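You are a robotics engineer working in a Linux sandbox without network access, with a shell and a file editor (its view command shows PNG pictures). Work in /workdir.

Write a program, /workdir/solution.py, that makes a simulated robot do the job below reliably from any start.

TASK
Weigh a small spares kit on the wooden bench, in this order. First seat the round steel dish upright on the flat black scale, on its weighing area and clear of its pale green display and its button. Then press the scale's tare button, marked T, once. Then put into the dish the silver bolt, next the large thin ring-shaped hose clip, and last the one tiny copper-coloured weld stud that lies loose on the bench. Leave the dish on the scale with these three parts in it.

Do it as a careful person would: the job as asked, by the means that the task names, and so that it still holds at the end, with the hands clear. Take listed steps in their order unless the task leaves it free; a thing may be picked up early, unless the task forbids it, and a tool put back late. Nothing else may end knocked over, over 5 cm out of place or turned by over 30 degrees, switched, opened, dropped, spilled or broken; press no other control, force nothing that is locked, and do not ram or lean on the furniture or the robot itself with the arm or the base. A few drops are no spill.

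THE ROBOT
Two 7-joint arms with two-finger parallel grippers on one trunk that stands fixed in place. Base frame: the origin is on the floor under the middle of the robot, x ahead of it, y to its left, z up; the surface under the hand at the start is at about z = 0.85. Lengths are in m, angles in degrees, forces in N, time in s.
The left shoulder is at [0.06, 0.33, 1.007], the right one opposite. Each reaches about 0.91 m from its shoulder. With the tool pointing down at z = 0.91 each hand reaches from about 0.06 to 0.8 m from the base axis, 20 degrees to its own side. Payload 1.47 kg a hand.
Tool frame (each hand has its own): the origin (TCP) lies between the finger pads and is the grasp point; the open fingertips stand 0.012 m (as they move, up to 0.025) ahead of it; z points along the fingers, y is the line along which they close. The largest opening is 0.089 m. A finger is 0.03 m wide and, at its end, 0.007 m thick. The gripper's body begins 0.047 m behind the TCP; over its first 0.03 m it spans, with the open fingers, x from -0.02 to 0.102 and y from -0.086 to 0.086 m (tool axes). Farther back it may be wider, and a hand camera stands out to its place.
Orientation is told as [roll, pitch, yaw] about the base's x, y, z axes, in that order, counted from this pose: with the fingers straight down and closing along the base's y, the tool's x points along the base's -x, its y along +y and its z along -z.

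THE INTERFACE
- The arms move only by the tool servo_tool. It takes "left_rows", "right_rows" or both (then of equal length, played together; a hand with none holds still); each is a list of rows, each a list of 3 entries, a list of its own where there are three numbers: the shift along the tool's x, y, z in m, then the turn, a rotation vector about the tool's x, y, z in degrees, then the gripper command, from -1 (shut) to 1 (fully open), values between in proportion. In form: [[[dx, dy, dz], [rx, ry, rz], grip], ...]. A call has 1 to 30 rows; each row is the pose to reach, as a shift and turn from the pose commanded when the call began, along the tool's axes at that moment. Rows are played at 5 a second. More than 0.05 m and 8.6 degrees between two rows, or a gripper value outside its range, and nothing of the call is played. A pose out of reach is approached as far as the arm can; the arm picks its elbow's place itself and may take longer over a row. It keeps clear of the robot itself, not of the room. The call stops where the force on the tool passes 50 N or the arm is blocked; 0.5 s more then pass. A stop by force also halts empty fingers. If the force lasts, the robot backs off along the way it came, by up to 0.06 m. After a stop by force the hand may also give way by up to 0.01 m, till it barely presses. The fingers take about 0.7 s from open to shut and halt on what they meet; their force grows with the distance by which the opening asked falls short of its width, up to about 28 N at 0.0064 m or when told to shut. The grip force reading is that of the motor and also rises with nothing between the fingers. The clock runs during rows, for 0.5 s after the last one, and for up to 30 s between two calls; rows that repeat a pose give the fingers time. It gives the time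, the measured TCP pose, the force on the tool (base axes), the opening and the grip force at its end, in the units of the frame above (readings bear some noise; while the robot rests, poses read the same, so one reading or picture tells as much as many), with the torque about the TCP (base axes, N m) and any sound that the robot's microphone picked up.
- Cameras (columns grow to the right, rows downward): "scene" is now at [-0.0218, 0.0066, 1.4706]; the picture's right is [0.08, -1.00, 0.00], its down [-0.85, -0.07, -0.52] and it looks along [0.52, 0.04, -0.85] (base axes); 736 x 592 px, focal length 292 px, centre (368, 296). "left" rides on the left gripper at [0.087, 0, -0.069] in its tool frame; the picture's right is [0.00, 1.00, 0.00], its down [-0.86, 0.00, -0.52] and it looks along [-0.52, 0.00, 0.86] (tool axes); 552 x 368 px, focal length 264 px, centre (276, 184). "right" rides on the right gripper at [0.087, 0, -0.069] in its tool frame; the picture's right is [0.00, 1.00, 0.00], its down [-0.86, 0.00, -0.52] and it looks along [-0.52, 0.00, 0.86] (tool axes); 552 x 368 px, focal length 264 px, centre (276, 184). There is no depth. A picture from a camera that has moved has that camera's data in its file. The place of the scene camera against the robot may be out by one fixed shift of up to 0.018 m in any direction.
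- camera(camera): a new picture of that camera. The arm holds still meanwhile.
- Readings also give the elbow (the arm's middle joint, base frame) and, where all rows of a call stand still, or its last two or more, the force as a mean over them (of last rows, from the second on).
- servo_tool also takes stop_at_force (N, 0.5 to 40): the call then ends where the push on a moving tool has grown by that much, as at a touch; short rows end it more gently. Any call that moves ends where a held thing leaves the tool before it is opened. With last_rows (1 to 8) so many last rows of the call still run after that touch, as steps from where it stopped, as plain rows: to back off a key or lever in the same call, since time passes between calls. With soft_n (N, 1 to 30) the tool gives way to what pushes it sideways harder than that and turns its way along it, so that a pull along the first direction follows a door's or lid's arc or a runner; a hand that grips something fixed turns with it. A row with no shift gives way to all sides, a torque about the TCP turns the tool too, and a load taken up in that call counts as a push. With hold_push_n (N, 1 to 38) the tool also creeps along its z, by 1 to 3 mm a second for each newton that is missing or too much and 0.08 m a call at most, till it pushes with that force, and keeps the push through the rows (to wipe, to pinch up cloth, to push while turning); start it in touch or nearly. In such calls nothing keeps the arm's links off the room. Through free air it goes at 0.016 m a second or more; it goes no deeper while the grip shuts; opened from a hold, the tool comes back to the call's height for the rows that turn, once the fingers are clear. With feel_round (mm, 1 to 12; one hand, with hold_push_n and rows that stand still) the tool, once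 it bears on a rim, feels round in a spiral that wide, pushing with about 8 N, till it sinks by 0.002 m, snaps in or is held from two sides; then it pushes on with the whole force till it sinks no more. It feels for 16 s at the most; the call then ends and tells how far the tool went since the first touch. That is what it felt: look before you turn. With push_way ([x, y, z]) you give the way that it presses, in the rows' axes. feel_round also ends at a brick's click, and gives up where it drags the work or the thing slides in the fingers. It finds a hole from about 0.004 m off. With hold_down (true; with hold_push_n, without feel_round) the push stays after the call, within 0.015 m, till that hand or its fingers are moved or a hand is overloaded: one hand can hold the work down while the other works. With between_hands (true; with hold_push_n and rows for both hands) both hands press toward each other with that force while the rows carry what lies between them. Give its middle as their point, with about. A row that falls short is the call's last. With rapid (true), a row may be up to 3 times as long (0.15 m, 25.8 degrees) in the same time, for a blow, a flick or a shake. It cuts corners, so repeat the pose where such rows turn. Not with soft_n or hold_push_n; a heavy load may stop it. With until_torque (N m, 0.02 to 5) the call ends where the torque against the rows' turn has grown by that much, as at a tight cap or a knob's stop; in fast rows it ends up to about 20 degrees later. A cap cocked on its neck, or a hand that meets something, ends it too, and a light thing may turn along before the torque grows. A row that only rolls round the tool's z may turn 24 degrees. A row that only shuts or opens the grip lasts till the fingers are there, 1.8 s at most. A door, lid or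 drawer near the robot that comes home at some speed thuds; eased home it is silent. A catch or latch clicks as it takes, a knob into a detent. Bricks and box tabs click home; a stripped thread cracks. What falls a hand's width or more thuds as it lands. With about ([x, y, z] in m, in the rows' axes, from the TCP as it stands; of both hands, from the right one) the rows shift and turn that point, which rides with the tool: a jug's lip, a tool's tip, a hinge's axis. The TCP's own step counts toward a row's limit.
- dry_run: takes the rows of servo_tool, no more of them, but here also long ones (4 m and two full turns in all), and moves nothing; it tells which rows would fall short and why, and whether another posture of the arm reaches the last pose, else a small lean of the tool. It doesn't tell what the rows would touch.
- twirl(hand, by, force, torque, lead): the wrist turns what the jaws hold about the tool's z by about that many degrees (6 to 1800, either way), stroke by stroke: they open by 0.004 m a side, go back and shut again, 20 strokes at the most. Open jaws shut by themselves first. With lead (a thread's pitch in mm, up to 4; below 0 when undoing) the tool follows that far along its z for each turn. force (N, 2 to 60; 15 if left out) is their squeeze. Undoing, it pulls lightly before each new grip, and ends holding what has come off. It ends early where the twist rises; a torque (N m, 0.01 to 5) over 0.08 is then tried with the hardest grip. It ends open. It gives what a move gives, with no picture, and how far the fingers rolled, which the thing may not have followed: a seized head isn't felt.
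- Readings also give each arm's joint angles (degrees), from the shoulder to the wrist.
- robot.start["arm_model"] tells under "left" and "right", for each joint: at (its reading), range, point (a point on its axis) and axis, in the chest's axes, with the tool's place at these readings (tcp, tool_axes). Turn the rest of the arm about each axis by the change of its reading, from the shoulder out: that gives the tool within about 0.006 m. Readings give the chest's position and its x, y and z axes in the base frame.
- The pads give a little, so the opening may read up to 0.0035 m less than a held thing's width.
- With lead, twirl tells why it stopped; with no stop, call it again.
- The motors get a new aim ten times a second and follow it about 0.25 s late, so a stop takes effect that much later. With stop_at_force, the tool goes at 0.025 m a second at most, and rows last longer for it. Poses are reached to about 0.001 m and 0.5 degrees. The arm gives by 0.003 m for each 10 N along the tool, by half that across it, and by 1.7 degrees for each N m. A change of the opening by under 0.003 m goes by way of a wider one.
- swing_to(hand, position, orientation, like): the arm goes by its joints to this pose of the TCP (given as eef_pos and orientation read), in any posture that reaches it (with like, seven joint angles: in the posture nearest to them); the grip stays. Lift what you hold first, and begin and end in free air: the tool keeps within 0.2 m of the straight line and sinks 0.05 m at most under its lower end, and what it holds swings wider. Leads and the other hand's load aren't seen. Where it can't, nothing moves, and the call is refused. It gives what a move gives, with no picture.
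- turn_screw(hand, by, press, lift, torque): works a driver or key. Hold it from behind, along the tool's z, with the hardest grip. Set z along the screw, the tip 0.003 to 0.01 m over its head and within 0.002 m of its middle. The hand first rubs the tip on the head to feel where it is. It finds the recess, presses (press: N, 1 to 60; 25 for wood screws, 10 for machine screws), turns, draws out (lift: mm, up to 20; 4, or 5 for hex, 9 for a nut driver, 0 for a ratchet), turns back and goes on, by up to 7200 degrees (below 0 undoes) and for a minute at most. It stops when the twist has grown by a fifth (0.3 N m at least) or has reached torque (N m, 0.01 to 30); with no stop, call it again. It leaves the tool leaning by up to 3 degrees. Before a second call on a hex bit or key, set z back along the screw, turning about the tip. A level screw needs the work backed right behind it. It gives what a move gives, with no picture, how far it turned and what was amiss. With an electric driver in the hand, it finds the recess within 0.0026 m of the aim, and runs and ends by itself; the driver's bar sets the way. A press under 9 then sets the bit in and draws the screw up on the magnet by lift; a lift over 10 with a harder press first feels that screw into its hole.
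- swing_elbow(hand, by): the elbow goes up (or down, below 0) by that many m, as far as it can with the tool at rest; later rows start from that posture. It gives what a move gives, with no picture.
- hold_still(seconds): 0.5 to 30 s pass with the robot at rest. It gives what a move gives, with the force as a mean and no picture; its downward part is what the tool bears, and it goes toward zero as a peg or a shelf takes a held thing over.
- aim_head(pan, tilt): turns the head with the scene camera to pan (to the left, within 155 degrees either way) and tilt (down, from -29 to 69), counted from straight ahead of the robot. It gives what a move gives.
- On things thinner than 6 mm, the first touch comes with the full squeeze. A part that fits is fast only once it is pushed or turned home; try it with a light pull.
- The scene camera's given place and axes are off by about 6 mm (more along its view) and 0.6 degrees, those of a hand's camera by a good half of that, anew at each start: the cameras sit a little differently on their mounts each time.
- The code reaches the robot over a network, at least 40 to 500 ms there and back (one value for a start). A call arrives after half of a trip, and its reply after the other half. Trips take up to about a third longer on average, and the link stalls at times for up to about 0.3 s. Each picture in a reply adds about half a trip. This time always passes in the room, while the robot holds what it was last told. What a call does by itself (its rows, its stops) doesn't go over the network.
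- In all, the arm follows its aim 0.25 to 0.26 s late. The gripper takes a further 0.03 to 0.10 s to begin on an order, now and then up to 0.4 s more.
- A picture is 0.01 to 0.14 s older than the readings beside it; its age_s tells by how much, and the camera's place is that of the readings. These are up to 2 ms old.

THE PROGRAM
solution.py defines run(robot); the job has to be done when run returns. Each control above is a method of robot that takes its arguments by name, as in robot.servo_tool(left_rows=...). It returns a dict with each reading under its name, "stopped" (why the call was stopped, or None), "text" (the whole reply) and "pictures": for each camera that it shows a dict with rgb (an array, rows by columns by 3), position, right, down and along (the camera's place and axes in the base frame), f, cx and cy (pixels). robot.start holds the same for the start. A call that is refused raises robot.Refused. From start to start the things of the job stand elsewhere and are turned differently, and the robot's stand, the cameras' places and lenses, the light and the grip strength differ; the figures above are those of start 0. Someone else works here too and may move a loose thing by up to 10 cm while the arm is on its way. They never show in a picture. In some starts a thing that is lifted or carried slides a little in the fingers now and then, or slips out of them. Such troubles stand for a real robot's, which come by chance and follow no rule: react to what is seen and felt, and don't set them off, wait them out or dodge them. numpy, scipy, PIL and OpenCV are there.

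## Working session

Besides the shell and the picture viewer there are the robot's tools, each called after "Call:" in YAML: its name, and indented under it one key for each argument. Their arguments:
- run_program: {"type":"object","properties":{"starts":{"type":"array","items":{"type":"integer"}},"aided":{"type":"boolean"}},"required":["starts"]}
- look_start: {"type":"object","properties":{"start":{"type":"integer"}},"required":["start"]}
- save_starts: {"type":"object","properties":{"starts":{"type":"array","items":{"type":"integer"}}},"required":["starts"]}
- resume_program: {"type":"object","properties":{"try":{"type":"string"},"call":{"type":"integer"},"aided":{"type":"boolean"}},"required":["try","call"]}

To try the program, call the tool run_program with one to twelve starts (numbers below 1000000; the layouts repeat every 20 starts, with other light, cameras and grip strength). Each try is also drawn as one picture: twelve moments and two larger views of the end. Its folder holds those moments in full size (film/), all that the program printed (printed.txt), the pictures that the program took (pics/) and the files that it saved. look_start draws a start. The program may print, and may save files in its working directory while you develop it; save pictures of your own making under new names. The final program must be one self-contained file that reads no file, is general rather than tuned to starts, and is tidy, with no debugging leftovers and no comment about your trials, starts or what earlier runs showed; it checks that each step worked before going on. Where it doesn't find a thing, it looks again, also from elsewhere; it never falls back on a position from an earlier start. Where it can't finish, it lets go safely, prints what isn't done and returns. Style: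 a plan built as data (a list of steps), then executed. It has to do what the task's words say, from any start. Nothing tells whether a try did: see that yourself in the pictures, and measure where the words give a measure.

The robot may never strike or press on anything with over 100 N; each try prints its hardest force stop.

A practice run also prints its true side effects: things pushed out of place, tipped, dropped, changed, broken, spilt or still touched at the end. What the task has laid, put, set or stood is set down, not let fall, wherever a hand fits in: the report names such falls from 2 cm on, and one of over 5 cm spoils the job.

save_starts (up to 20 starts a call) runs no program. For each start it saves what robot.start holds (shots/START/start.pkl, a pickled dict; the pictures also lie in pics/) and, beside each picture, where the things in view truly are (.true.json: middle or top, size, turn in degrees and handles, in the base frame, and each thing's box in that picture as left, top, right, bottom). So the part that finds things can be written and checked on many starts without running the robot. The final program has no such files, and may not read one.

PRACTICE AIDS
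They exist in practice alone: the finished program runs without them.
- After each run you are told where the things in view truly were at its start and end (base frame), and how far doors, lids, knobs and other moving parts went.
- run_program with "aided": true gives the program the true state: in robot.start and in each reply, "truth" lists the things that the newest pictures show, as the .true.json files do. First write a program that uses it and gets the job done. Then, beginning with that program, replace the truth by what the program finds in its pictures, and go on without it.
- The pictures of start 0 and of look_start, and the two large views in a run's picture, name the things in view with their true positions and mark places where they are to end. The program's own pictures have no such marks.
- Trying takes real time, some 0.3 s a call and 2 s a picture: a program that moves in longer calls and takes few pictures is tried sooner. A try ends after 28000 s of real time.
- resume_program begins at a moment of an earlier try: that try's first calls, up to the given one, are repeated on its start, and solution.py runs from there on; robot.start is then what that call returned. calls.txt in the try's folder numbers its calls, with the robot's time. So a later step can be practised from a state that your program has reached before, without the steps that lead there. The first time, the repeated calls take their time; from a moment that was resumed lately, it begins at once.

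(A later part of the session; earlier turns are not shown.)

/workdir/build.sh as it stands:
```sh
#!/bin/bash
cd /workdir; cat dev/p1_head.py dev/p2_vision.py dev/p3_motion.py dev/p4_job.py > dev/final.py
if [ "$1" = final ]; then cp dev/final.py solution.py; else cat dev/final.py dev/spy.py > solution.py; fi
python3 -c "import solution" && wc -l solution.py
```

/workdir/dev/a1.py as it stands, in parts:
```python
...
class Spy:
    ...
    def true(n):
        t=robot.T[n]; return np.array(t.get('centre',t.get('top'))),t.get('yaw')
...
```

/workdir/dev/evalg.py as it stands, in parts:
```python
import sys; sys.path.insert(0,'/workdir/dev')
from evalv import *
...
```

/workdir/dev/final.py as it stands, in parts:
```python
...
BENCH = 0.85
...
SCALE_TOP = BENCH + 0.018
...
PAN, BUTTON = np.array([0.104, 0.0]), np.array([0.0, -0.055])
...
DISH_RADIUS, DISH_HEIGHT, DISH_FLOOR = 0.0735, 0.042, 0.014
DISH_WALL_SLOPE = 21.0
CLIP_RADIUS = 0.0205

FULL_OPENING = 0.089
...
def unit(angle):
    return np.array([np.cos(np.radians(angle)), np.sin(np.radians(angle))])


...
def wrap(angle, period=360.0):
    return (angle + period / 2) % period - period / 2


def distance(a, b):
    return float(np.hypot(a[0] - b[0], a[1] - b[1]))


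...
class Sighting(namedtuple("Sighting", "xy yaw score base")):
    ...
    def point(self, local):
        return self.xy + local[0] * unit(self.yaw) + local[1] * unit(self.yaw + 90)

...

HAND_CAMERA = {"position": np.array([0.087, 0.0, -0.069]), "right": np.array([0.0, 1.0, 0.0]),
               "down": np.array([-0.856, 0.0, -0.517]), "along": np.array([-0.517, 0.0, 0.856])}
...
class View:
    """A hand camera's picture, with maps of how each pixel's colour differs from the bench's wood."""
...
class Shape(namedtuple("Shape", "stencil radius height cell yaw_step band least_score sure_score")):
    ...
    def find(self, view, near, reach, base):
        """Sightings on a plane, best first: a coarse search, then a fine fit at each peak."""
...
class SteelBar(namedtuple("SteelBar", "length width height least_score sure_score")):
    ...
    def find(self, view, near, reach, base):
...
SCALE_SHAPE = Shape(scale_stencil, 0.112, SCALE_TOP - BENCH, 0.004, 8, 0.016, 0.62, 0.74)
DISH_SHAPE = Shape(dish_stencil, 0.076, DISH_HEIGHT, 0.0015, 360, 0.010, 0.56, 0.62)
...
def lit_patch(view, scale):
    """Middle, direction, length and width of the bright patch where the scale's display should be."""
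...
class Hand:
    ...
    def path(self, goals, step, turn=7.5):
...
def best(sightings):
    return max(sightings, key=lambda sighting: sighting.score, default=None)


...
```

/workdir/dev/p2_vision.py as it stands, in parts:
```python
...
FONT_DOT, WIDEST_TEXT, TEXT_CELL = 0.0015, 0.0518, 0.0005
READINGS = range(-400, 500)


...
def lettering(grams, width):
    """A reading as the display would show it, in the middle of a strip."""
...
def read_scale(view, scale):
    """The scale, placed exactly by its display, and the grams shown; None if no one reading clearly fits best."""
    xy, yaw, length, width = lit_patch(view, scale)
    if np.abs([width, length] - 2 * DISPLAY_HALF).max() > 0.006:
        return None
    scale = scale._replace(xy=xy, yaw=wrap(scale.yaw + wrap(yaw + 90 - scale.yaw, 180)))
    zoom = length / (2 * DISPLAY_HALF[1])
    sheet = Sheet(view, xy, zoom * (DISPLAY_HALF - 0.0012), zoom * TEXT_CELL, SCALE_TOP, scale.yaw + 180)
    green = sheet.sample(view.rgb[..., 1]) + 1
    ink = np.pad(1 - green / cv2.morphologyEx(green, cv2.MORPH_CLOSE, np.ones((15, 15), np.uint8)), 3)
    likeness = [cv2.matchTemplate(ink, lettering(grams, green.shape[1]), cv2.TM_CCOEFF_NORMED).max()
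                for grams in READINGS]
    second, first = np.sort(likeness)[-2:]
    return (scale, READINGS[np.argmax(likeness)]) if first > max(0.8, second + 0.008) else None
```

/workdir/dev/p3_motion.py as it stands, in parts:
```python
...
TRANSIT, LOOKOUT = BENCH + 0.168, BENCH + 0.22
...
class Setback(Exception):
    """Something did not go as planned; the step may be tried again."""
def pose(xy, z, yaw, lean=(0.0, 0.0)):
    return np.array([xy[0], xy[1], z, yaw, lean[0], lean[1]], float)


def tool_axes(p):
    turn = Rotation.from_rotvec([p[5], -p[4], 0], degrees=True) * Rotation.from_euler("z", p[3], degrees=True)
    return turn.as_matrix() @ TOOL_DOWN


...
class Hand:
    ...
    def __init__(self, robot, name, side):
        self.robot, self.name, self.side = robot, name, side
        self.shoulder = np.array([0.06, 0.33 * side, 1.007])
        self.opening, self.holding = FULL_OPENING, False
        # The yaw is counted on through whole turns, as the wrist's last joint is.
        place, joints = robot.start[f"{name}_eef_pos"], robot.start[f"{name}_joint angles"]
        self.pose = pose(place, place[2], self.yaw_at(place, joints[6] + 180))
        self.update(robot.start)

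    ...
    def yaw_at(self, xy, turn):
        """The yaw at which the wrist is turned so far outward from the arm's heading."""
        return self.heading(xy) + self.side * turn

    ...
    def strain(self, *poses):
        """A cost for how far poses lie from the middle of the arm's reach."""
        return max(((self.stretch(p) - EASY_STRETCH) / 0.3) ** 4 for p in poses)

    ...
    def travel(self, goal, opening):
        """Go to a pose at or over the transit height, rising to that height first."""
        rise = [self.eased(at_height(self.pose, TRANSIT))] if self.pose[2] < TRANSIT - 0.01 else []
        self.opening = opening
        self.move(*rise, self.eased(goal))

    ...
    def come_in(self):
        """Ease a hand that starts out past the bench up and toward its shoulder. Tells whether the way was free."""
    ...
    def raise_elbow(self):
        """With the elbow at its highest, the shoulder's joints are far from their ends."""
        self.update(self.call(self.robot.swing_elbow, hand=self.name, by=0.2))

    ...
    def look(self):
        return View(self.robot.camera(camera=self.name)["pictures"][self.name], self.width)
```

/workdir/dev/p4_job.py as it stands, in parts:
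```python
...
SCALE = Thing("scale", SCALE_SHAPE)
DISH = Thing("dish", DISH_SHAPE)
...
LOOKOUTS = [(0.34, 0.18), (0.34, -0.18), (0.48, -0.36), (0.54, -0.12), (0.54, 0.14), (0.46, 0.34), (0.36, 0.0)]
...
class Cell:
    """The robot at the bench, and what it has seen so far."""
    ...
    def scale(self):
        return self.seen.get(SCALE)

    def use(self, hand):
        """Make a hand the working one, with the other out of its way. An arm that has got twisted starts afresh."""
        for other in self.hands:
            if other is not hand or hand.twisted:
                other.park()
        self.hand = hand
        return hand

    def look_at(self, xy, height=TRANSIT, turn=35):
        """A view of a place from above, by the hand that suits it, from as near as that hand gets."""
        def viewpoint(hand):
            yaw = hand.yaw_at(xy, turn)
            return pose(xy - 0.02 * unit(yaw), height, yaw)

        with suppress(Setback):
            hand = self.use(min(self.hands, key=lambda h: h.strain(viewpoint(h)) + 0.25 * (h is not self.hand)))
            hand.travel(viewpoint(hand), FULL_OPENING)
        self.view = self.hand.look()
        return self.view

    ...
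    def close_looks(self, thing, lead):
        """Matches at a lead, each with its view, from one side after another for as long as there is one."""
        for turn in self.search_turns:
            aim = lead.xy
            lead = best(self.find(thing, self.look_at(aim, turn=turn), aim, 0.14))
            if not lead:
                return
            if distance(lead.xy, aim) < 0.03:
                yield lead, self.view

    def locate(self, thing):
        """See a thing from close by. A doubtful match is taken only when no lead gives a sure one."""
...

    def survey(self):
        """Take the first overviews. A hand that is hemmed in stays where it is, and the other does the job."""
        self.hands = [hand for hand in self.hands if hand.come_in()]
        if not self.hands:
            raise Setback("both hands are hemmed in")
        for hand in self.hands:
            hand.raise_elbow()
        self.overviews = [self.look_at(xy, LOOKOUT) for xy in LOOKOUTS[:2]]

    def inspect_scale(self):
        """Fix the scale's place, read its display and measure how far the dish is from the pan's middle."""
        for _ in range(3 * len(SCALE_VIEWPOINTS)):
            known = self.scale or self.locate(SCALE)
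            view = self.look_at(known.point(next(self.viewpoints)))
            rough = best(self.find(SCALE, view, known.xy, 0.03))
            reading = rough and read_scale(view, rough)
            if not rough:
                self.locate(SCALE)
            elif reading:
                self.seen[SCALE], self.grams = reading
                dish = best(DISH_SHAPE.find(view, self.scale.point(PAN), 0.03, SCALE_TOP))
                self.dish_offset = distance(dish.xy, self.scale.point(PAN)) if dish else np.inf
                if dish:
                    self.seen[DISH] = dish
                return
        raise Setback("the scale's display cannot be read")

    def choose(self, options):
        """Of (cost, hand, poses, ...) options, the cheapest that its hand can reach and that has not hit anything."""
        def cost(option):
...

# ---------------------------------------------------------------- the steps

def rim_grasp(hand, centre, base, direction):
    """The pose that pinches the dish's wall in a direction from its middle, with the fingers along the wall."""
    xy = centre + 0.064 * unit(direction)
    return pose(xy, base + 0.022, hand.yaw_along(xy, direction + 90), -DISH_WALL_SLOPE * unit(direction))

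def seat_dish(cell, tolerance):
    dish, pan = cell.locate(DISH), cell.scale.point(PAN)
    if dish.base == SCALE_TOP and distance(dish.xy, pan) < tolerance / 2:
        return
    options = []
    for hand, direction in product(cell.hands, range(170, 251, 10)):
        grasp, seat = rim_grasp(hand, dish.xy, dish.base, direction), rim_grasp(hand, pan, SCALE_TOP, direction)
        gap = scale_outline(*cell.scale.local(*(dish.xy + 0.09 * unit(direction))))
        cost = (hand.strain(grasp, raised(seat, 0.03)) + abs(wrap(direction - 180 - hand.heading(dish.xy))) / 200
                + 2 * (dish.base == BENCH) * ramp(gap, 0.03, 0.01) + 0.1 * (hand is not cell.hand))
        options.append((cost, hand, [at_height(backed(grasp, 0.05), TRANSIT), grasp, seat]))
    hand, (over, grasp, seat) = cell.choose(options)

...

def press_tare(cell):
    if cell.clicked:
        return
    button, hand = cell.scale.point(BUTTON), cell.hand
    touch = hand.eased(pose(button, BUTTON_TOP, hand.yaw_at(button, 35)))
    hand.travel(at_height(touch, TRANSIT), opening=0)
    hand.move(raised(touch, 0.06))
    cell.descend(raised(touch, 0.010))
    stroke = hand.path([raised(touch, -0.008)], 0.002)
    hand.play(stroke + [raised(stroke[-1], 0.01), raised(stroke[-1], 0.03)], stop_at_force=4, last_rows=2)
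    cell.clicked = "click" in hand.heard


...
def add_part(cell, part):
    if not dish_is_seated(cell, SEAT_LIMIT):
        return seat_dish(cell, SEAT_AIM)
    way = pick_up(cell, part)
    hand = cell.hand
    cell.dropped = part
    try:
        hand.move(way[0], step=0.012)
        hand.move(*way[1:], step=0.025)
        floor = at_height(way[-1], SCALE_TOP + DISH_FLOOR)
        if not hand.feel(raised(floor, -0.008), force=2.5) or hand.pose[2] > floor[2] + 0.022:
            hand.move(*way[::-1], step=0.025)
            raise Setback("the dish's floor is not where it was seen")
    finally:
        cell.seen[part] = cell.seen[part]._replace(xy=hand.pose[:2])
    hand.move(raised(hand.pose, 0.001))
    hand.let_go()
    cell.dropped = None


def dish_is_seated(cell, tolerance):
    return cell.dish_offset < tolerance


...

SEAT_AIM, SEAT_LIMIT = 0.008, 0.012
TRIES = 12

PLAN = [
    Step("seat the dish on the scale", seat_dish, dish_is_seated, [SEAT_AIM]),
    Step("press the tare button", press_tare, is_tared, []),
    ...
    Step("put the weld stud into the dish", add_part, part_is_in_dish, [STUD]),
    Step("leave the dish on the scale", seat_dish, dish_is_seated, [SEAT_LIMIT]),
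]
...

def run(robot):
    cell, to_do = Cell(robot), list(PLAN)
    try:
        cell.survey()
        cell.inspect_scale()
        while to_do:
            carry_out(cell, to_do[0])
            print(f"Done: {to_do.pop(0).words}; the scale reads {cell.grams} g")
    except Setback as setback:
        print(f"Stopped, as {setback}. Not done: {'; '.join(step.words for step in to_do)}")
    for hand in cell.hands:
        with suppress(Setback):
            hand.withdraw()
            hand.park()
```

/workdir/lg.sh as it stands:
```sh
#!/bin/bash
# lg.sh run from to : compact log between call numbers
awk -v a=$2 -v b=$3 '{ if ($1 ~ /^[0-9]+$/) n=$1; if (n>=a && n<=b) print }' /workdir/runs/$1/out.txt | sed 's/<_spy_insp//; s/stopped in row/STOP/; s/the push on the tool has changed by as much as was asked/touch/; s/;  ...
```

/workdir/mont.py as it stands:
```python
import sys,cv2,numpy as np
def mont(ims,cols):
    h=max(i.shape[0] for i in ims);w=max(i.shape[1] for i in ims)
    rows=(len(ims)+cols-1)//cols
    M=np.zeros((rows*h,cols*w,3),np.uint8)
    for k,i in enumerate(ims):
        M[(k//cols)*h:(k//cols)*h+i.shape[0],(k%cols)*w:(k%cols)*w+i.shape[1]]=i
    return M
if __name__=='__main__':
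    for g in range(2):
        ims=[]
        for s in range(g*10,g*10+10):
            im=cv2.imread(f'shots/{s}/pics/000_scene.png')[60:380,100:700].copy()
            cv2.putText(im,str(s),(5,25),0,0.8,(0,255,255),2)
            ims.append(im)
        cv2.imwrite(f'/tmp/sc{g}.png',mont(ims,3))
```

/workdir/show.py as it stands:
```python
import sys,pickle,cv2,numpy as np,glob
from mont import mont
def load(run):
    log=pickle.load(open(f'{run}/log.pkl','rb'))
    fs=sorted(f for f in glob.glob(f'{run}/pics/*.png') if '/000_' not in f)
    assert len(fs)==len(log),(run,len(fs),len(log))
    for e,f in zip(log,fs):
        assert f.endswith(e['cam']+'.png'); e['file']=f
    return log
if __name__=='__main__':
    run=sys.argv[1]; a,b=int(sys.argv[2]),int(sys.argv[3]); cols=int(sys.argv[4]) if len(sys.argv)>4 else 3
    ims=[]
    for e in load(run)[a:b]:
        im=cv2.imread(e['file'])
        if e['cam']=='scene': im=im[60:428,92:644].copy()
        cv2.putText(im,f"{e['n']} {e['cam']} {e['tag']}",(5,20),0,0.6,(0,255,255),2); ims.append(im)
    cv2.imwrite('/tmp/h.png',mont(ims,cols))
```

```bash
cd /workdir; ./lg.sh 015_start76 80 94 200; ./lg.sh 015_start63 29 35 200; python3 - <<'E'
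import json,glob,cv2,numpy as np
from show import load
from mont import mont
j=json.load(open('shots/63/pics/000_scene.true.json'))
for t in (j if isinstance(j,list) else j.get('things',[])):
    if 'scale' in t['name'] or 'dish' in t['name']: print(t)
L=load('runs/015_start76'); M=load('runs/015_start63')
ims=[cv2.imread(e['file']) for e in L[14:18]+[e for e in M if 'inspect' in e['tag']][1:3]]
cv2.imwrite('/tmp/h.png',mont(ims,3))
E
```

```text
80 207.9 right move<pick_up<add_part:hose clip [0.374, 0.0432, 0.8751] [0, 0, -138] w 0.0658 gf 0.0 F [0.0, -0.1, 0.3] [62, 10, -12, 121, 3, 49, 6]
81 209.9 right grip<pick_up<add_part:hose clip [0.3743, 0.0435, 0.8748] [0, 0, -138] w 0.0415 gf 24.9 F [-0.3, -0.5, 0.7] [62, 10, -12, 121, 3, 49, 6]
     truth 82 hose clip [0.368, 0.038, 0.856] -> [0.362, 0.042, 0.896] -55.0 0
82 211.5 right move<add_part:hose clip [0.3687, 0.0475, 0.9144] [0, 0, -138] w 0.0415 gf 25.1 F [0.0, -0.3, -0.7] [62, 7, -12, 118, 2, 56, 7]
     truth 83 hose clip [0.362, 0.042, 0.896] -> [0.652, -0.052, 0.93] 63.0 0
83 216.3 right move<add_part:hose clip [0.644, -0.0484, 0.9486] [0, 0, -19] w 0.0415 gf 25.3 F [0.8, 0.7, 0.5] [27, 38, -2, 67, 1, 75, -136]
     truth 84 hose clip [0.652, -0.052, 0.93] -> [0.663, -0.074, 0.93] 63.0 0
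84 217.4 right move<add_part:hose clip [0.6556, -0.0703, 0.9485] [0, 0, -19] w 0.0415 gf 24.9 F [0.8, -0.3, -0.3] [25, 38, -2, 66, 1, 75, -138]
     truth 85 hose clip [0.663, -0.074, 0.93] -> [0.663, -0.075, 0.888] 63.0 0
85 221.5 right feel<add_part:hose clip [0.6554, -0.0716, 0.9068] [0, 0, -19] w 0.0415 gf 25.2 F [-0.4, 1.1, 1.0] [26, 39, -4, 72, 3, 69, -139] STOP 16 (right hand): the force on the tool changed by as
86 222.4 right move<add_part:hose clip [0.6553, -0.0719, 0.9074] [0, 0, -19] w 0.0415 gf 24.1 F [0.0, -0.5, 0.0] [26, 39, -4, 72, 3, 69, -139]
87 223.6 right grip<let_go<add_part:hose clip [0.6554, -0.0715, 0.9077] [0, 0, -19] w 0.0517 gf 0.1 F [-0.9, -0.7, 0.6] [26, 39, -4, 71, 2, 70, -138]
88 225.0 right move<let_go<add_part:hose clip [0.655, -0.0707, 0.9576] [0, 0, -19] w 0.0517 gf 0.0 F [-0.7, -0.4, -1.0] [26, 38, -4, 65, 2, 77, -138]
89 227.2 right move<travel<look_at [0.5367, -0.1222, 1.0414] [0, 0, -12] w 0.0887 gf 0.0 F [-0.3, 0.6, 0.0] [24, 8, -1, 95, 0, 77, -144]
90 pic 16 right look_at<inspect_scale
     find scale 0.03 [([0.536, -0.085], 358, 0.85, 0.85)]
     SCALE [ 0.5353 -0.0856] -0.5 60 g offset 0.0068 0.76
Done: put the hose clip into the dish; the scale reads 60 g
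     find weld stud 0.32 []
     find weld stud 0.32 [([0.323, -0.339], 84, 0.83, 0.85)]
91 232.6 right move<travel<look_at:weld stud [0.3069, -0.3259, 1.0445] [0, 0, -37] w 0.0887 gf 0.0 F [-0.5, 1.4, 0.3] [13, -47, -8, 142, -6, 85, -135]
92 pic 17 right look_at<close_looks<locate:weld stud
     find weld stud 0.14 []
93 237.0 right move<travel<look_at:weld stud [0.322, 0.1719, 1.0926] [0, 0, 26] w 0.0887 gf 0.0 F [0.5, 0.7, 0.2] [46, 21, 23, 70, -8, 90, -139]
94 pic 18 right look_at<leads<locate:weld stud
     find weld stud 0.32 [([0.637, 0.327], 113, 0.72, 0.85)]
29 63.8 right move<seat_dish [0.6073, -0.1104, 0.9403] [21, 0, -50] w 0.0057 gf 27.7 F [-0.7, -1.4, -3.5] [66, 18, -50, 112, 32, 40, -131] stops so far: 1
     truth 30 steel parts dish [0.664, -0.065, 0.92] -> [0.664, -0.063, 0.89] 20.0 1
30 67.3 right feel<seat_dish [0.6081, -0.1096, 0.91] [21, 0, -50] w 0.0057 gf 27.5 F [-0.5, -0.6, -1.4] [63, 20, -46, 114, 37, 36, -136] stops so far: 1 STOP 12 (right hand): the force on the tool cha
31 68.7 right grip<let_go<seat_dish [0.6085, -0.1105, 0.9102] [21, 0, -50] w 0.0162 gf 0.1 F [0.0, 0.9, 0.7] [63, 20, -46, 114, 37, 36, -136] stops so far: 1
32 70.3 right move<let_go<seat_dish [0.5947, -0.122, 0.9572] [21, 0, -50] w 0.0162 gf 0.0 F [-0.2, 0.4, 0.9] [67, 12, -50, 115, 27, 40, -129] stops so far: 1
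33 73.3 right move<travel<look_at [0.5506, -0.0321, 1.042] [0, 0, -5] w 0.0887 gf 0.0 F [0.5, 0.2, 0.3] [63, 24, -42, 79, 16, 82, -154] stops so far: 1
34 pic 10 right look_at<inspect_scale
     find scale 0.03 [([0.561, -0.064], 0, 0.93, 0.85)]
     SCALE [ 0.5604 -0.0644] -0.1 265 g offset 0.0088 0.84
35 77.4 right move<travel<look_at:dish [0.6393, -0.055, 1.0413] [2, -3, -10] w 0.0887 gf 0.1 F [0.2, -0.3, 0.0] [49, 38, -42, 60, 25, 86, -156] stops so far: 1
{'name': 'steel parts dish', 'centre': [0.63, 0.125, 0.871], 'size': [0.15, 0.146, 0.042], 'yaw': 15.0, 'tilt': 0, 'foot_top_z': [0.85, 0.892], 'box': [319, 224, 367, 262]}
{'name': 'parts scale pan', 'top': [0.668, -0.069, 0.868], 'size': [0.146, 0.14], 'yaw': -90.0}
{'name': 'parts scale tare button', 'centre': [0.564, -0.124, 0.869], 'handles': [[0.564, -0.124, 0.871]], 'moves': 'slides', 'axis': [0.0, 0.0, -1.0], 'now': -0.0, 'shut_open': [0.0, 0.002]}
{'name': 'parts dish', 'top': [0.63, 0.125, 0.864], 'size': [0.094, 0.094], 'yaw': 15.0}
{'name': 'parts scale', 'centre': [0.65, -0.069, 0.859], 'size': [0.17, 0.22, 0.018], 'yaw': -90.0, 'tilt': 0, 'foot_top_z': [0.85, 0.868], 'box': [377, 222, 434, 273]}
```

View /tmp/h.png

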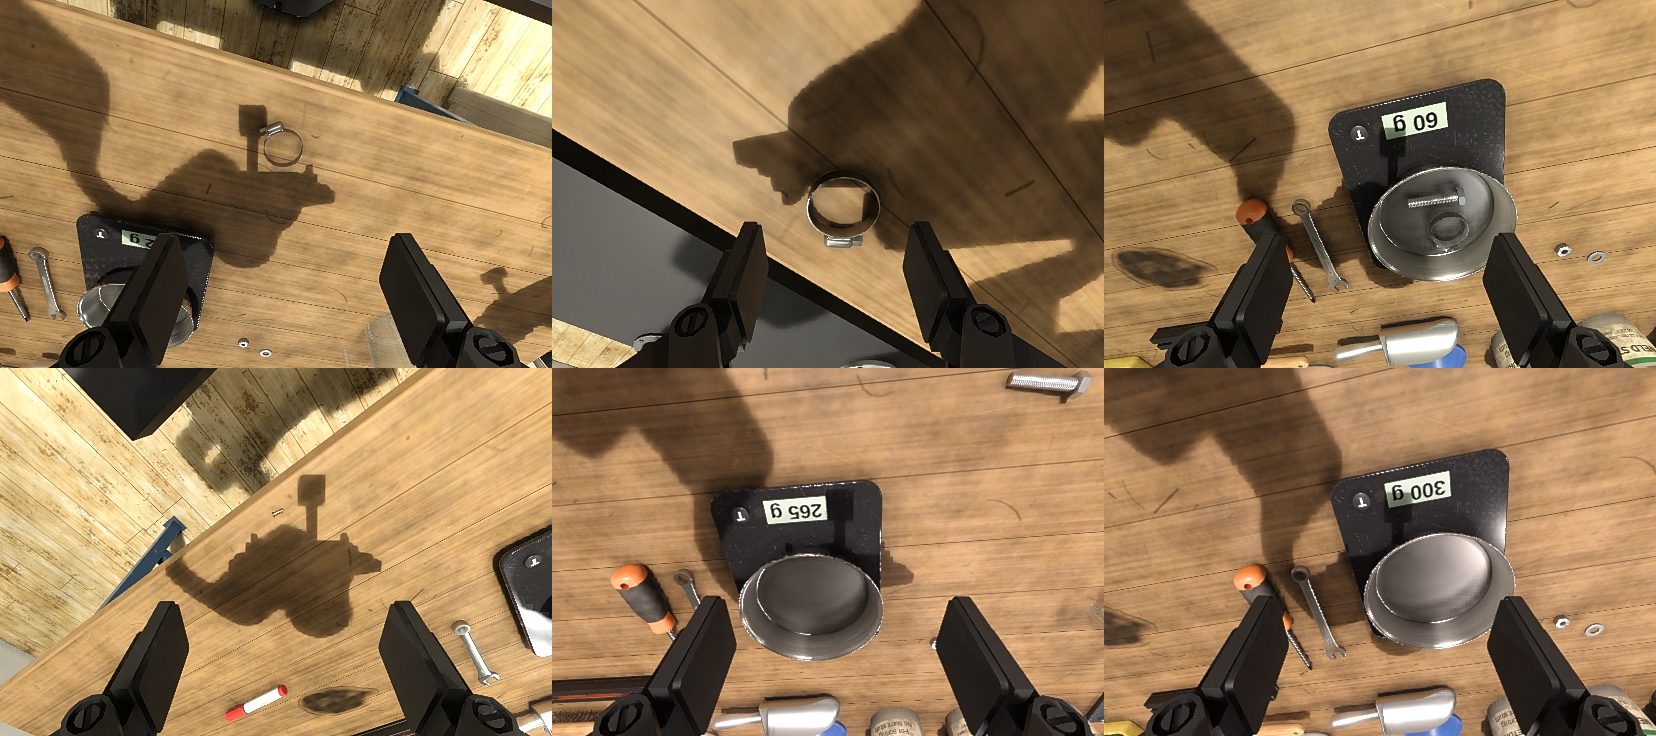

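```bash
cd /workdir; cat > /tmp/d.py <<'E'
import sys,glob,pickle; sys.path.insert(0,'/workdir'); sys.path.insert(0,'/workdir/dev')
from final import *
from show import load
from multiprocessing import Pool
cv2.setNumThreads(1)
def job(run):
    log=load(run); out=[]
    for e in log:
        if 'inspect_scale' not in e['tag'] or e['cam']=='scene': continue
        t=e['known'].get('parts scale pan')
        if not t: continue
        pan=np.array(t['top'][:2]); disp=pan-0.104*unit(t['yaw']+90)
        v=View({**e['pic'],'rgb':cv2.imread(e['file'])[...,::-1]},e['width'])
        r=best(SCALE_SHAPE.find(v,disp,0.03,BENCH))
        if not r: continue
        xy,yaw,l,w=lit_patch(v,r); yaw=wrap(yaw+90,180)
        d=np.array(e['known']['steel parts dish']['centre'][:2])
        s=best(DISH_SHAPE.find(v,xy+0.104*unit(yaw),0.03,SCALE_TOP))
        out.append(dict(cam=e['cam'],eye=e['pic']['position'],xy=xy,yaw=yaw,l=l,disp=disp,pan=pan,dish=d,est=s.xy if s else None))
    return run,out
if __name__=='__main__':
    pickle.dump(Pool(2).map(job,sorted(glob.glob('runs/009*')+glob.glob('runs/010*')+glob.glob('runs/015*'))),open('/tmp/insp.pkl','wb'))
E
time python3 /tmp/d.py; cat > /tmp/e.py <<'E'
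import sys,pickle; sys.path.insert(0,'/workdir/dev')
from final import *
np.set_printoptions(precision=1,suppress=True)
A=[];B=[];C=[]
for run,out in pickle.load(open('/tmp/insp.pkl','rb')):
    for c in('left','right'):
        o=[x for x in out if x['cam']==c and x['l']>0.055]
        if not o: continue
        b=np.array([x['xy']-x['disp'] for x in o])*1000
        w=[x for x in o if x['est'] is not None]
        err=np.array([(x['est']-x['xy']-0.104*unit(x['yaw']))-(x['dish']-x['pan']) for x in w])*1000
        def z(x):
            k=0.0612/x['l']; eye=x['eye']; ray=np.r_[x['xy'],SCALE_TOP]-eye; new=eye+ray*(1-k); ray2=np.r_[x['est'],SCALE_TOP+DISH_HEIGHT]-eye
            est=new+ray2*(SCALE_TOP+DISH_HEIGHT-new[2])/ray2[2]
            return (est[:2]-x['xy']-0.104*unit(x['yaw']))-(x['dish']-x['pan'])
        err2=np.array([z(x) for x in w])*1000
        A+=list(b); B+=list(err); C+=list(err2)
        print(run[5:],c[0],len(o),'bias',b.mean(0),'sd',b.std(0),'L %.1f'%(1000*np.median([x['l'] for x in o])),'yaw %.1f'%np.median([x['yaw'] for x in o]),*(['err',err.mean(0),err2.mean(0),'true off',1000*(w[-1]['dish']-w[-1]['pan'])] if w else []))
for X in(A,B,C): X=np.array(X); print(X.mean(0),X.std(0),np.percentile(np.linalg.norm(X,axis=1),[50,90,99,100]))
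E
python3 /tmp/e.py
```

```text
009_start12 l 7 bias [2.6 4.2] sd [0.3 0.5] L 60.5 yaw -0.0 err [-4.6 -0.7] [-2.8 -0.6] true off [5. 4.]
009_start13 l 7 bias [-0.1  1. ] sd [0.1 0.2] L 61.1 yaw 0.2 err [-2.9  0.6] [-2.8  0.6] true off [1. 3.]
009_start13 r 1 bias [-3.6  0.7] sd [0. 0.] L 62.5 yaw 0.1 err [0.5 3. ] [-2.5  2.9] true off [1. 3.]
009_start14 l 7 bias [2.4 1.8] sd [0.3 0.8] L 61.1 yaw 0.1 err [-0.6  1.9] [-0.5  1.8] true off [3. 1.]
009_start15 r 7 bias [ 0.6 -2.1] sd [0.3 0.4] L 61.2 yaw 0.3 err [-0.7  1.8] [-0.4  1.8] true off [1. 0.]
009_start16 l 2 bias [4.  1.3] sd [0.2 0.2] L 61.7 yaw -0.3 err [2.  1.3] [1.4 1.3] true off [-2.  4.]
009_start16 r 6 bias [-3.1  3.2] sd [0.2 0.2] L 61.6 yaw 0.1 err [-1.   0.4] [-1.9  0.3] true off [-2.  4.]
009_start17 l 4 bias [2.  1.8] sd [0.2 0.6] L 58.9 yaw 0.1 err [-5.   0.7] [1.3 1.5] true off [8. 9.]
009_start17 r 6 bias [-3.   3.2] sd [0.2 1.2] L 62.5 yaw -0.0 err [2.  0.5] [-0.8  0.5] true off [3. 0.]
009_start18 l 2 bias [-4.6 -0.3] sd [0.2 0.2] L 60.8 yaw 0.0
009_start18 r 5 bias [-1.5 -3.9] sd [0.3 0.3] L 60.4 yaw 0.2 err [-2.1  0.6] [-0.6  0.5] true off [-4. -1.]
009_start19 l 7 bias [ 3.  -4.2] sd [0.2 0.2] L 60.7 yaw -0.3 err [-1.2  1. ] [0.7 0.9] true off [ 3. -4.]
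009_start19 r 1 bias [ 4.3 -0.8] sd [0. 0.] L 63.1 yaw 0.1 err [-2.3  1. ] [-6.4  1.1] true off [ 3. -4.]
010_start20 l 8 bias [-3.1 -0.5] sd [0.3 1.1] L 60.7 yaw -0.7 err [-2.1  1.9] [-1.5  1.9] true off [-3.  0.]
010_start20 r 4 bias [-0.4  3.8] sd [0.3 0.3] L 62.1 yaw -0.6 err [-1.9 -0.4] [-3.9 -0.4] true off [-3.  0.]
010_start21 l 2 bias [ 1.2 -2.2] sd [0.1 0.5] L 61.3 yaw 0.2 err [0.5 1.3] [1.6 1.2] true off [ 1. -2.]
010_start21 r 5 bias [-1.2 -0.6] sd [0.2 0.3] L 60.3 yaw -0.1 err [-2.1  0.5] [-0.4  0.5] true off [ 1. -2.]
010_start22 l 6 bias [ 0.2 -2.2] sd [0.1 0.3] L 60.6 yaw 0.3 err [-2.3  0.4] [-1.   0.4] true off [5. 1.]
010_start22 r 1 bias [ 2.4 -1.7] sd [0. 0.] L 61.9 yaw 0.2 err [1.  1.2] [-0.7  1.2] true off [5. 1.]
010_start24 l 4 bias [-1.5 -2.6] sd [0.4 0.8] L 62.5 yaw -0.2 err [2.  1.5] [-0.5  1.6] true off [-1. -1.]
010_start24 r 3 bias [ 1.6 -2.9] sd [0.1 0.6] L 62.5 yaw -0.3 err [-0.7  1.3] [-4.   1.2] true off [-1. -1.]
010_start25 r 6 bias [-1.   2.1] sd [0.3 0.5] L 62.5 yaw 0.1 err [1.1 3.4] [-1.6  3.3] true off [-1.  1.]
010_start27 l 4 bias [1.4 1.6] sd [0.2 0. ] L 60.7 yaw -0.1 err [-1.1  3. ] [0.2 2.9] true off [ 0. -3.]
010_start27 r 7 bias [-0.9 -2. ] sd [0.3 0.2] L 61.5 yaw 0.0 err [-0.   1.6] [-0.2  1.6] true off [ 0. -3.]
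010_start28 l 2 bias [-1.6 -5.6] sd [0.3 0.2] L 59.9 yaw -0.7 err [-2.9  0.7] [0.1 0.7] true off [-2.  3.]
010_start28 r 4 bias [-1.9  2.2] sd [0.3 1.3] L 62.5 yaw -1.1 err [ 1.5 -1.8] [-0.1 -1.8] true off [-2.  3.]
010_start29 l 4 bias [0.4 0.2] sd [0.2 0.7] L 62.3 yaw -0.4 err [1.5 0.3] [-0.4  0.3] true off [ 0. -1.]
010_start29 r 2 bias [ 1.3 -1.6] sd [0.3 0.2] L 59.8 yaw -0.4 err [-3.4  1. ] [-0.2  0.9] true off [ 0. -1.]
010_start30 l 9 bias [-0.4  3.4] sd [0.3 0.7] L 62.5 yaw -0.1 err [1.  0.5] [-1.7  0.6] true off [0. 1.]
010_start31 l 6 bias [5.1 2.3] sd [0.4 0.6] L 60.2 yaw 0.1 err [-2.3 -1.1] [ 1.6 -0.9] true off [5. 3.]
010_start31 r 1 bias [-4.   0.3] sd [0. 0.] L 61.2 yaw -0.1 err [-2.  -0.7] [-1.9 -0.7] true off [5. 3.]
015_start123 r 15 bias [-2.7 -2.3] sd [0.2 0.4] L 60.8 yaw -0.0 err [-2.1  1.7] [-1.7  1.6] true off [-2. -3.]
015_start146 r 9 bias [ 0.1 -1.4] sd [0.4 1. ] L 64.0 yaw 0.1
015_start23 r 15 bias [5.  0.2] sd [0.4 0.8] L 60.0 yaw -0.4 err [-5.5  1.1] [-2.7  1.1] true off [5. 1.]
015_start26 r 7 bias [-1.8 -3.5] sd [0.5 0.5] L 61.4 yaw 0.1 err [-2.5  0.4] [-2.5  0.4] true off [ 1. -3.]
015_start27 l 2 bias [1.6 1.6] sd [0. 0.] L 60.8 yaw 0.1 err [-2.5  1. ] [-1.5  1. ] true off [1. 2.]
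015_start27 r 6 bias [-0.9 -2.1] sd [0.2 0.4] L 61.3 yaw 0.3 err [-0.4  0.7] [-0.2  0.7] true off [1. 2.]
015_start45 r 6 bias [-4.3  0.3] sd [0.2 0.5] L 61.4 yaw -0.2 err [0.  2.2] [-0.2  2.2] true off [-3. -1.]
015_start63 r 9 bias [-3.4  5. ] sd [0.2 0.5] L 61.4 yaw -0.1 err [-0.3  0.8] [-0.5  0.8] true off [-2.  3.]
015_start65 r 6 bias [1.7 1.5] sd [0.4 0.8] L 59.5 yaw -0.0 err [-6.2  1.6] [-2.   1.6] true off [2. 2.]
015_start67 l 2 bias [ 1.  -3.7] sd [0.1 0.1] L 60.2 yaw -0.2 err [-3.5  1.5] [-1.1  1.5] true off [-1.  3.]
015_start67 r 6 bias [-2.5  2.7] sd [0.2 0.1] L 60.8 yaw 0.2 err [-2.9  0.2] [-1.8  0.2] true off [-1.  3.]
015_start69 l 4 bias [-4.8  1.5] sd [0.1 0.2] L 60.9 yaw -0.3 err [-3.7  0.5] [-2.5  0.5] true off [-3.  0.]
015_start69 r 3 bias [ 1. -1.] sd [0.2 0.2] L 59.3 yaw -0.1 err [-5.   1.2] [-0.5  1.3] true off [-3.  0.]
015_start76 l 1 bias [-0.7 -1.7] sd [0. 0.] L 58.8 yaw 0.8 err [-5.   0.8] [0.6 0.8] true off [2. 6.]
015_start76 r 7 bias [1.4 4.2] sd [0.1 0.2] L 60.5 yaw 0.2 err [-2.2  0. ] [-0.4  0. ] true off [2. 6.]
015_start93 l 5 bias [-1.2  2.6] sd [0.2 0.4] L 62.4 yaw -0.0 err [ 1.7 -0. ] [-1.   0.1] true off [0. 3.]
015_start93 r 1 bias [-4.6 -2. ] sd [0. 0.] L 60.6 yaw -1.2 err [-0.7 -0. ] [0.6 0. ] true off [0. 3.]
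[-0.2  0.3] [2.6 2.7] [3.6 5.3 6.3 6.6]
[-1.7  0.9] [2.3 1.6] [2.9 5.  6.9 8.4]
[-1.2  0.9] [1.8 1.6] [2.3 4.1 6.2 8.7]
real	1m20.650s
user	2m20.823s
sys	0m0.716s
```

```bash
cd /workdir; python3 - <<'E'
def rep(s,a,b):
    assert a in s,a
    return s.replace(a,b)
p='dev/p1_head.py'; s=open(p).read()
s=rep(s,"DISH_WALL_SLOPE = 21.0\n","DISH_WALL_SLOPE, DISH_GRAMS = 21.0, 300\n")
open(p,'w').write(s)
p='dev/p3_motion.py'; s=open(p).read()
s=rep(s,'''        self.opening, self.holding = FULL_OPENING, False
''','''        self.opening, self.holding = FULL_OPENING, False
        self.camera_shift = np.zeros(3)
''')
s=rep(s,'''        return View(self.robot.camera(camera=self.name)["pictures"][self.name], self.width)''',
'''        picture = self.robot.camera(camera=self.name)["pictures"][self.name]
        return View({**picture, "position": picture["position"] + tool_axes(self.pose) @ self.camera_shift}, self.width)''')
open(p,'w').write(s)

p='dev/p4_job.py'; s=open(p).read()
s=rep(s,'''    def look_at(self, xy, height=TRANSIT, turn=35):''','''    def look_at(self, xy, height=TRANSIT, turn=35, hand=None):''')
s=rep(s,'''        def viewpoint(hand):
            yaw = hand.yaw_at(xy, turn)
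            return pose(xy - 0.02 * unit(yaw), height, yaw)

        with suppress(Setback):
            hand = self.use(min(self.hands, key=lambda h: h.strain(viewpoint(h)) + 0.25 * (h is not self.hand)))
            hand.travel(viewpoint(hand), FULL_OPENING)
''','''        def viewpoint(h):
            yaw = h.yaw_at(xy, turn)
            return pose(xy - 0.02 * unit(yaw), height, yaw)

        hand = hand or min(self.hands, key=lambda h: h.strain(viewpoint(h)) + 0.25 * (h is not self.hand))
        with suppress(Setback):
            self.use(hand).travel(viewpoint(hand), FULL_OPENING)
''')
s=rep(s,'''        """Matches at a lead, each with its view, from one side after another for as long as there is one."""
        for turn in self.search_turns:
            aim = lead.xy
            lead = best(self.find(thing, self.look_at(aim, turn=turn), aim, 0.14))
            if not lead:
                return
            if distance(lead.xy, aim) < 0.03:
                yield lead, self.view
''','''        """Matches at a lead, each with its view, from one side after another. A weak lead is dropped at a miss."""
        for turn in self.search_turns:
            match = best(self.find(thing, self.look_at(lead.xy, turn=turn), lead.xy, 0.14))
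            if not match and lead.score < thing.shape.sure_score:
                return
            if match and distance(match.xy, lead.xy) < 0.03:
                yield match, self.view
            lead = match or lead
''')
a=s.index('    def survey(self):'); b=s.index('    def inspect_scale(self):')
s=s[:a]+'''    def survey(self):
        """Get the hands ready and look over the bench. A hand that is hemmed in stays where it is, unused."""
        self.hands = [hand for hand in self.hands if hand.come_in()]
        if not self.hands:
            raise Setback("both hands are hemmed in")
        for hand in self.hands:
            hand.raise_elbow()
        self.overviews = [self.look_at(xy, LOOKOUT) for xy in LOOKOUTS[:2]]
        self.inspect_scale()
        for hand in sorted(self.hands, key=lambda h: h is not self.hand):
            self.calibrate(hand)
        self.inspect_scale()

    def calibrate(self, hand):
        """Find how far a hand's camera sits off its stated place: that shift turns with the hand, the scale doesn't."""
        equations, offsets = [], []
        for turn in (35, 110, 185):
            view = self.look_at(self.scale.xy, turn=turn, hand=hand)
            rough = best(self.find(SCALE, view, self.scale.xy, 0.02))
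            reading = rough and read_scale(view, rough)
            if reading and self.hand is hand:
                equations.append(np.c_[-tool_axes(hand.pose)[:2, :2], np.eye(2)])
                offsets.append(reading.scale.xy - self.scale.xy)
        if len(offsets) > 1:
            shift = np.linalg.lstsq(np.vstack(equations), np.hstack(offsets), rcond=None)[0][:2]
            if np.linalg.norm(shift) < 0.012:
                hand.camera_shift[:2] = shift

'''+s[b:]
s=rep(s,'''def seat_dish(cell, tolerance):
    dish, pan = cell.locate(DISH), cell.scale.point(PAN)
    if dish.base == SCALE_TOP and distance(dish.xy, pan) < tolerance / 2:
        return
''','''def seat_dish(cell):
    dish, pan = cell.locate(DISH), cell.scale.point(PAN)
''')
s=rep(s,'''def press_tare(cell):''','''def recentre_dish(cell):
    """Seat the dish anew, unless a closer look shows that it is where it belongs."""
    if distance(cell.locate(DISH).xy, cell.scale.point(PAN)) > SEAT_AIM:
        seat_dish(cell)


def press_tare(cell):''')
s=rep(s,'''    if not dish_is_seated(cell, SEAT_LIMIT):
        return seat_dish(cell, SEAT_AIM)
''','''    if not dish_is_in_place(cell):
        recentre_dish(cell)
        return
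''')
s=rep(s,'''def dish_is_seated(cell, tolerance):
    return cell.dish_offset < tolerance
''','''def dish_is_seated(cell):
    """The dish is in the middle of the weighing area, and that bears its whole weight."""
    return cell.dish_offset < SEAT_AIM and cell.grams > 0.99 * DISH_GRAMS


def dish_is_in_place(cell):
    return cell.dish_offset < SEAT_LIMIT
''')
s=rep(s,'''SEAT_AIM, SEAT_LIMIT = 0.008, 0.012
''','')
s=rep(s,'''# ---------------------------------------------------------------- the steps
''','''# ---------------------------------------------------------------- the steps

SEAT_AIM, SEAT_LIMIT = 0.010, 0.013

''')
s=rep(s,'seat_dish, dish_is_seated, [SEAT_AIM])','seat_dish, dish_is_seated, [])')
s=rep(s,'seat_dish, dish_is_seated, [SEAT_LIMIT])','recentre_dish, dish_is_in_place, [])')
s=rep(s,'''        cell.survey()
        cell.inspect_scale()
''','''        cell.survey()
''')
open(p,'w').write(s)

p='dev/p2_vision.py'; s=open(p).read()
s=rep(s,'''READINGS = range(-400, 500)
''','''GRAMS = range(-400, 500)

Reading = namedtuple("Reading", "scale grams")
''')
s=rep(s,'''    likeness = [cv2.matchTemplate(ink, lettering(grams, green.shape[1]), cv2.TM_CCOEFF_NORMED).max()
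                for grams in READINGS]''','''    likeness = [cv2.matchTemplate(ink, lettering(grams, green.shape[1]), cv2.TM_CCOEFF_NORMED).max() for grams in GRAMS]''')
s=rep(s,"return (scale, READINGS[np.argmax(likeness)])","return Reading(scale, GRAMS[np.argmax(likeness)])")
open(p,'w').write(s)
p='dev/spy.py'; s=open(p).read()
s=rep(s,"def run(robot):","""_cal=Cell.calibrate
def _spy_cal(self,hand):
    _cal(self,hand); print('     CAL',hand.name,(1000*hand.camera_shift).round(1))
Cell.calibrate=_spy_cal
def run(robot):""")
open(p,'w').write(s)
E
./build.sh; awk 'length>120{print FILENAME": "FNR": "length}' dev/final.py
```

```text
1055 solution.py
dev/final.py: 851: 122
```

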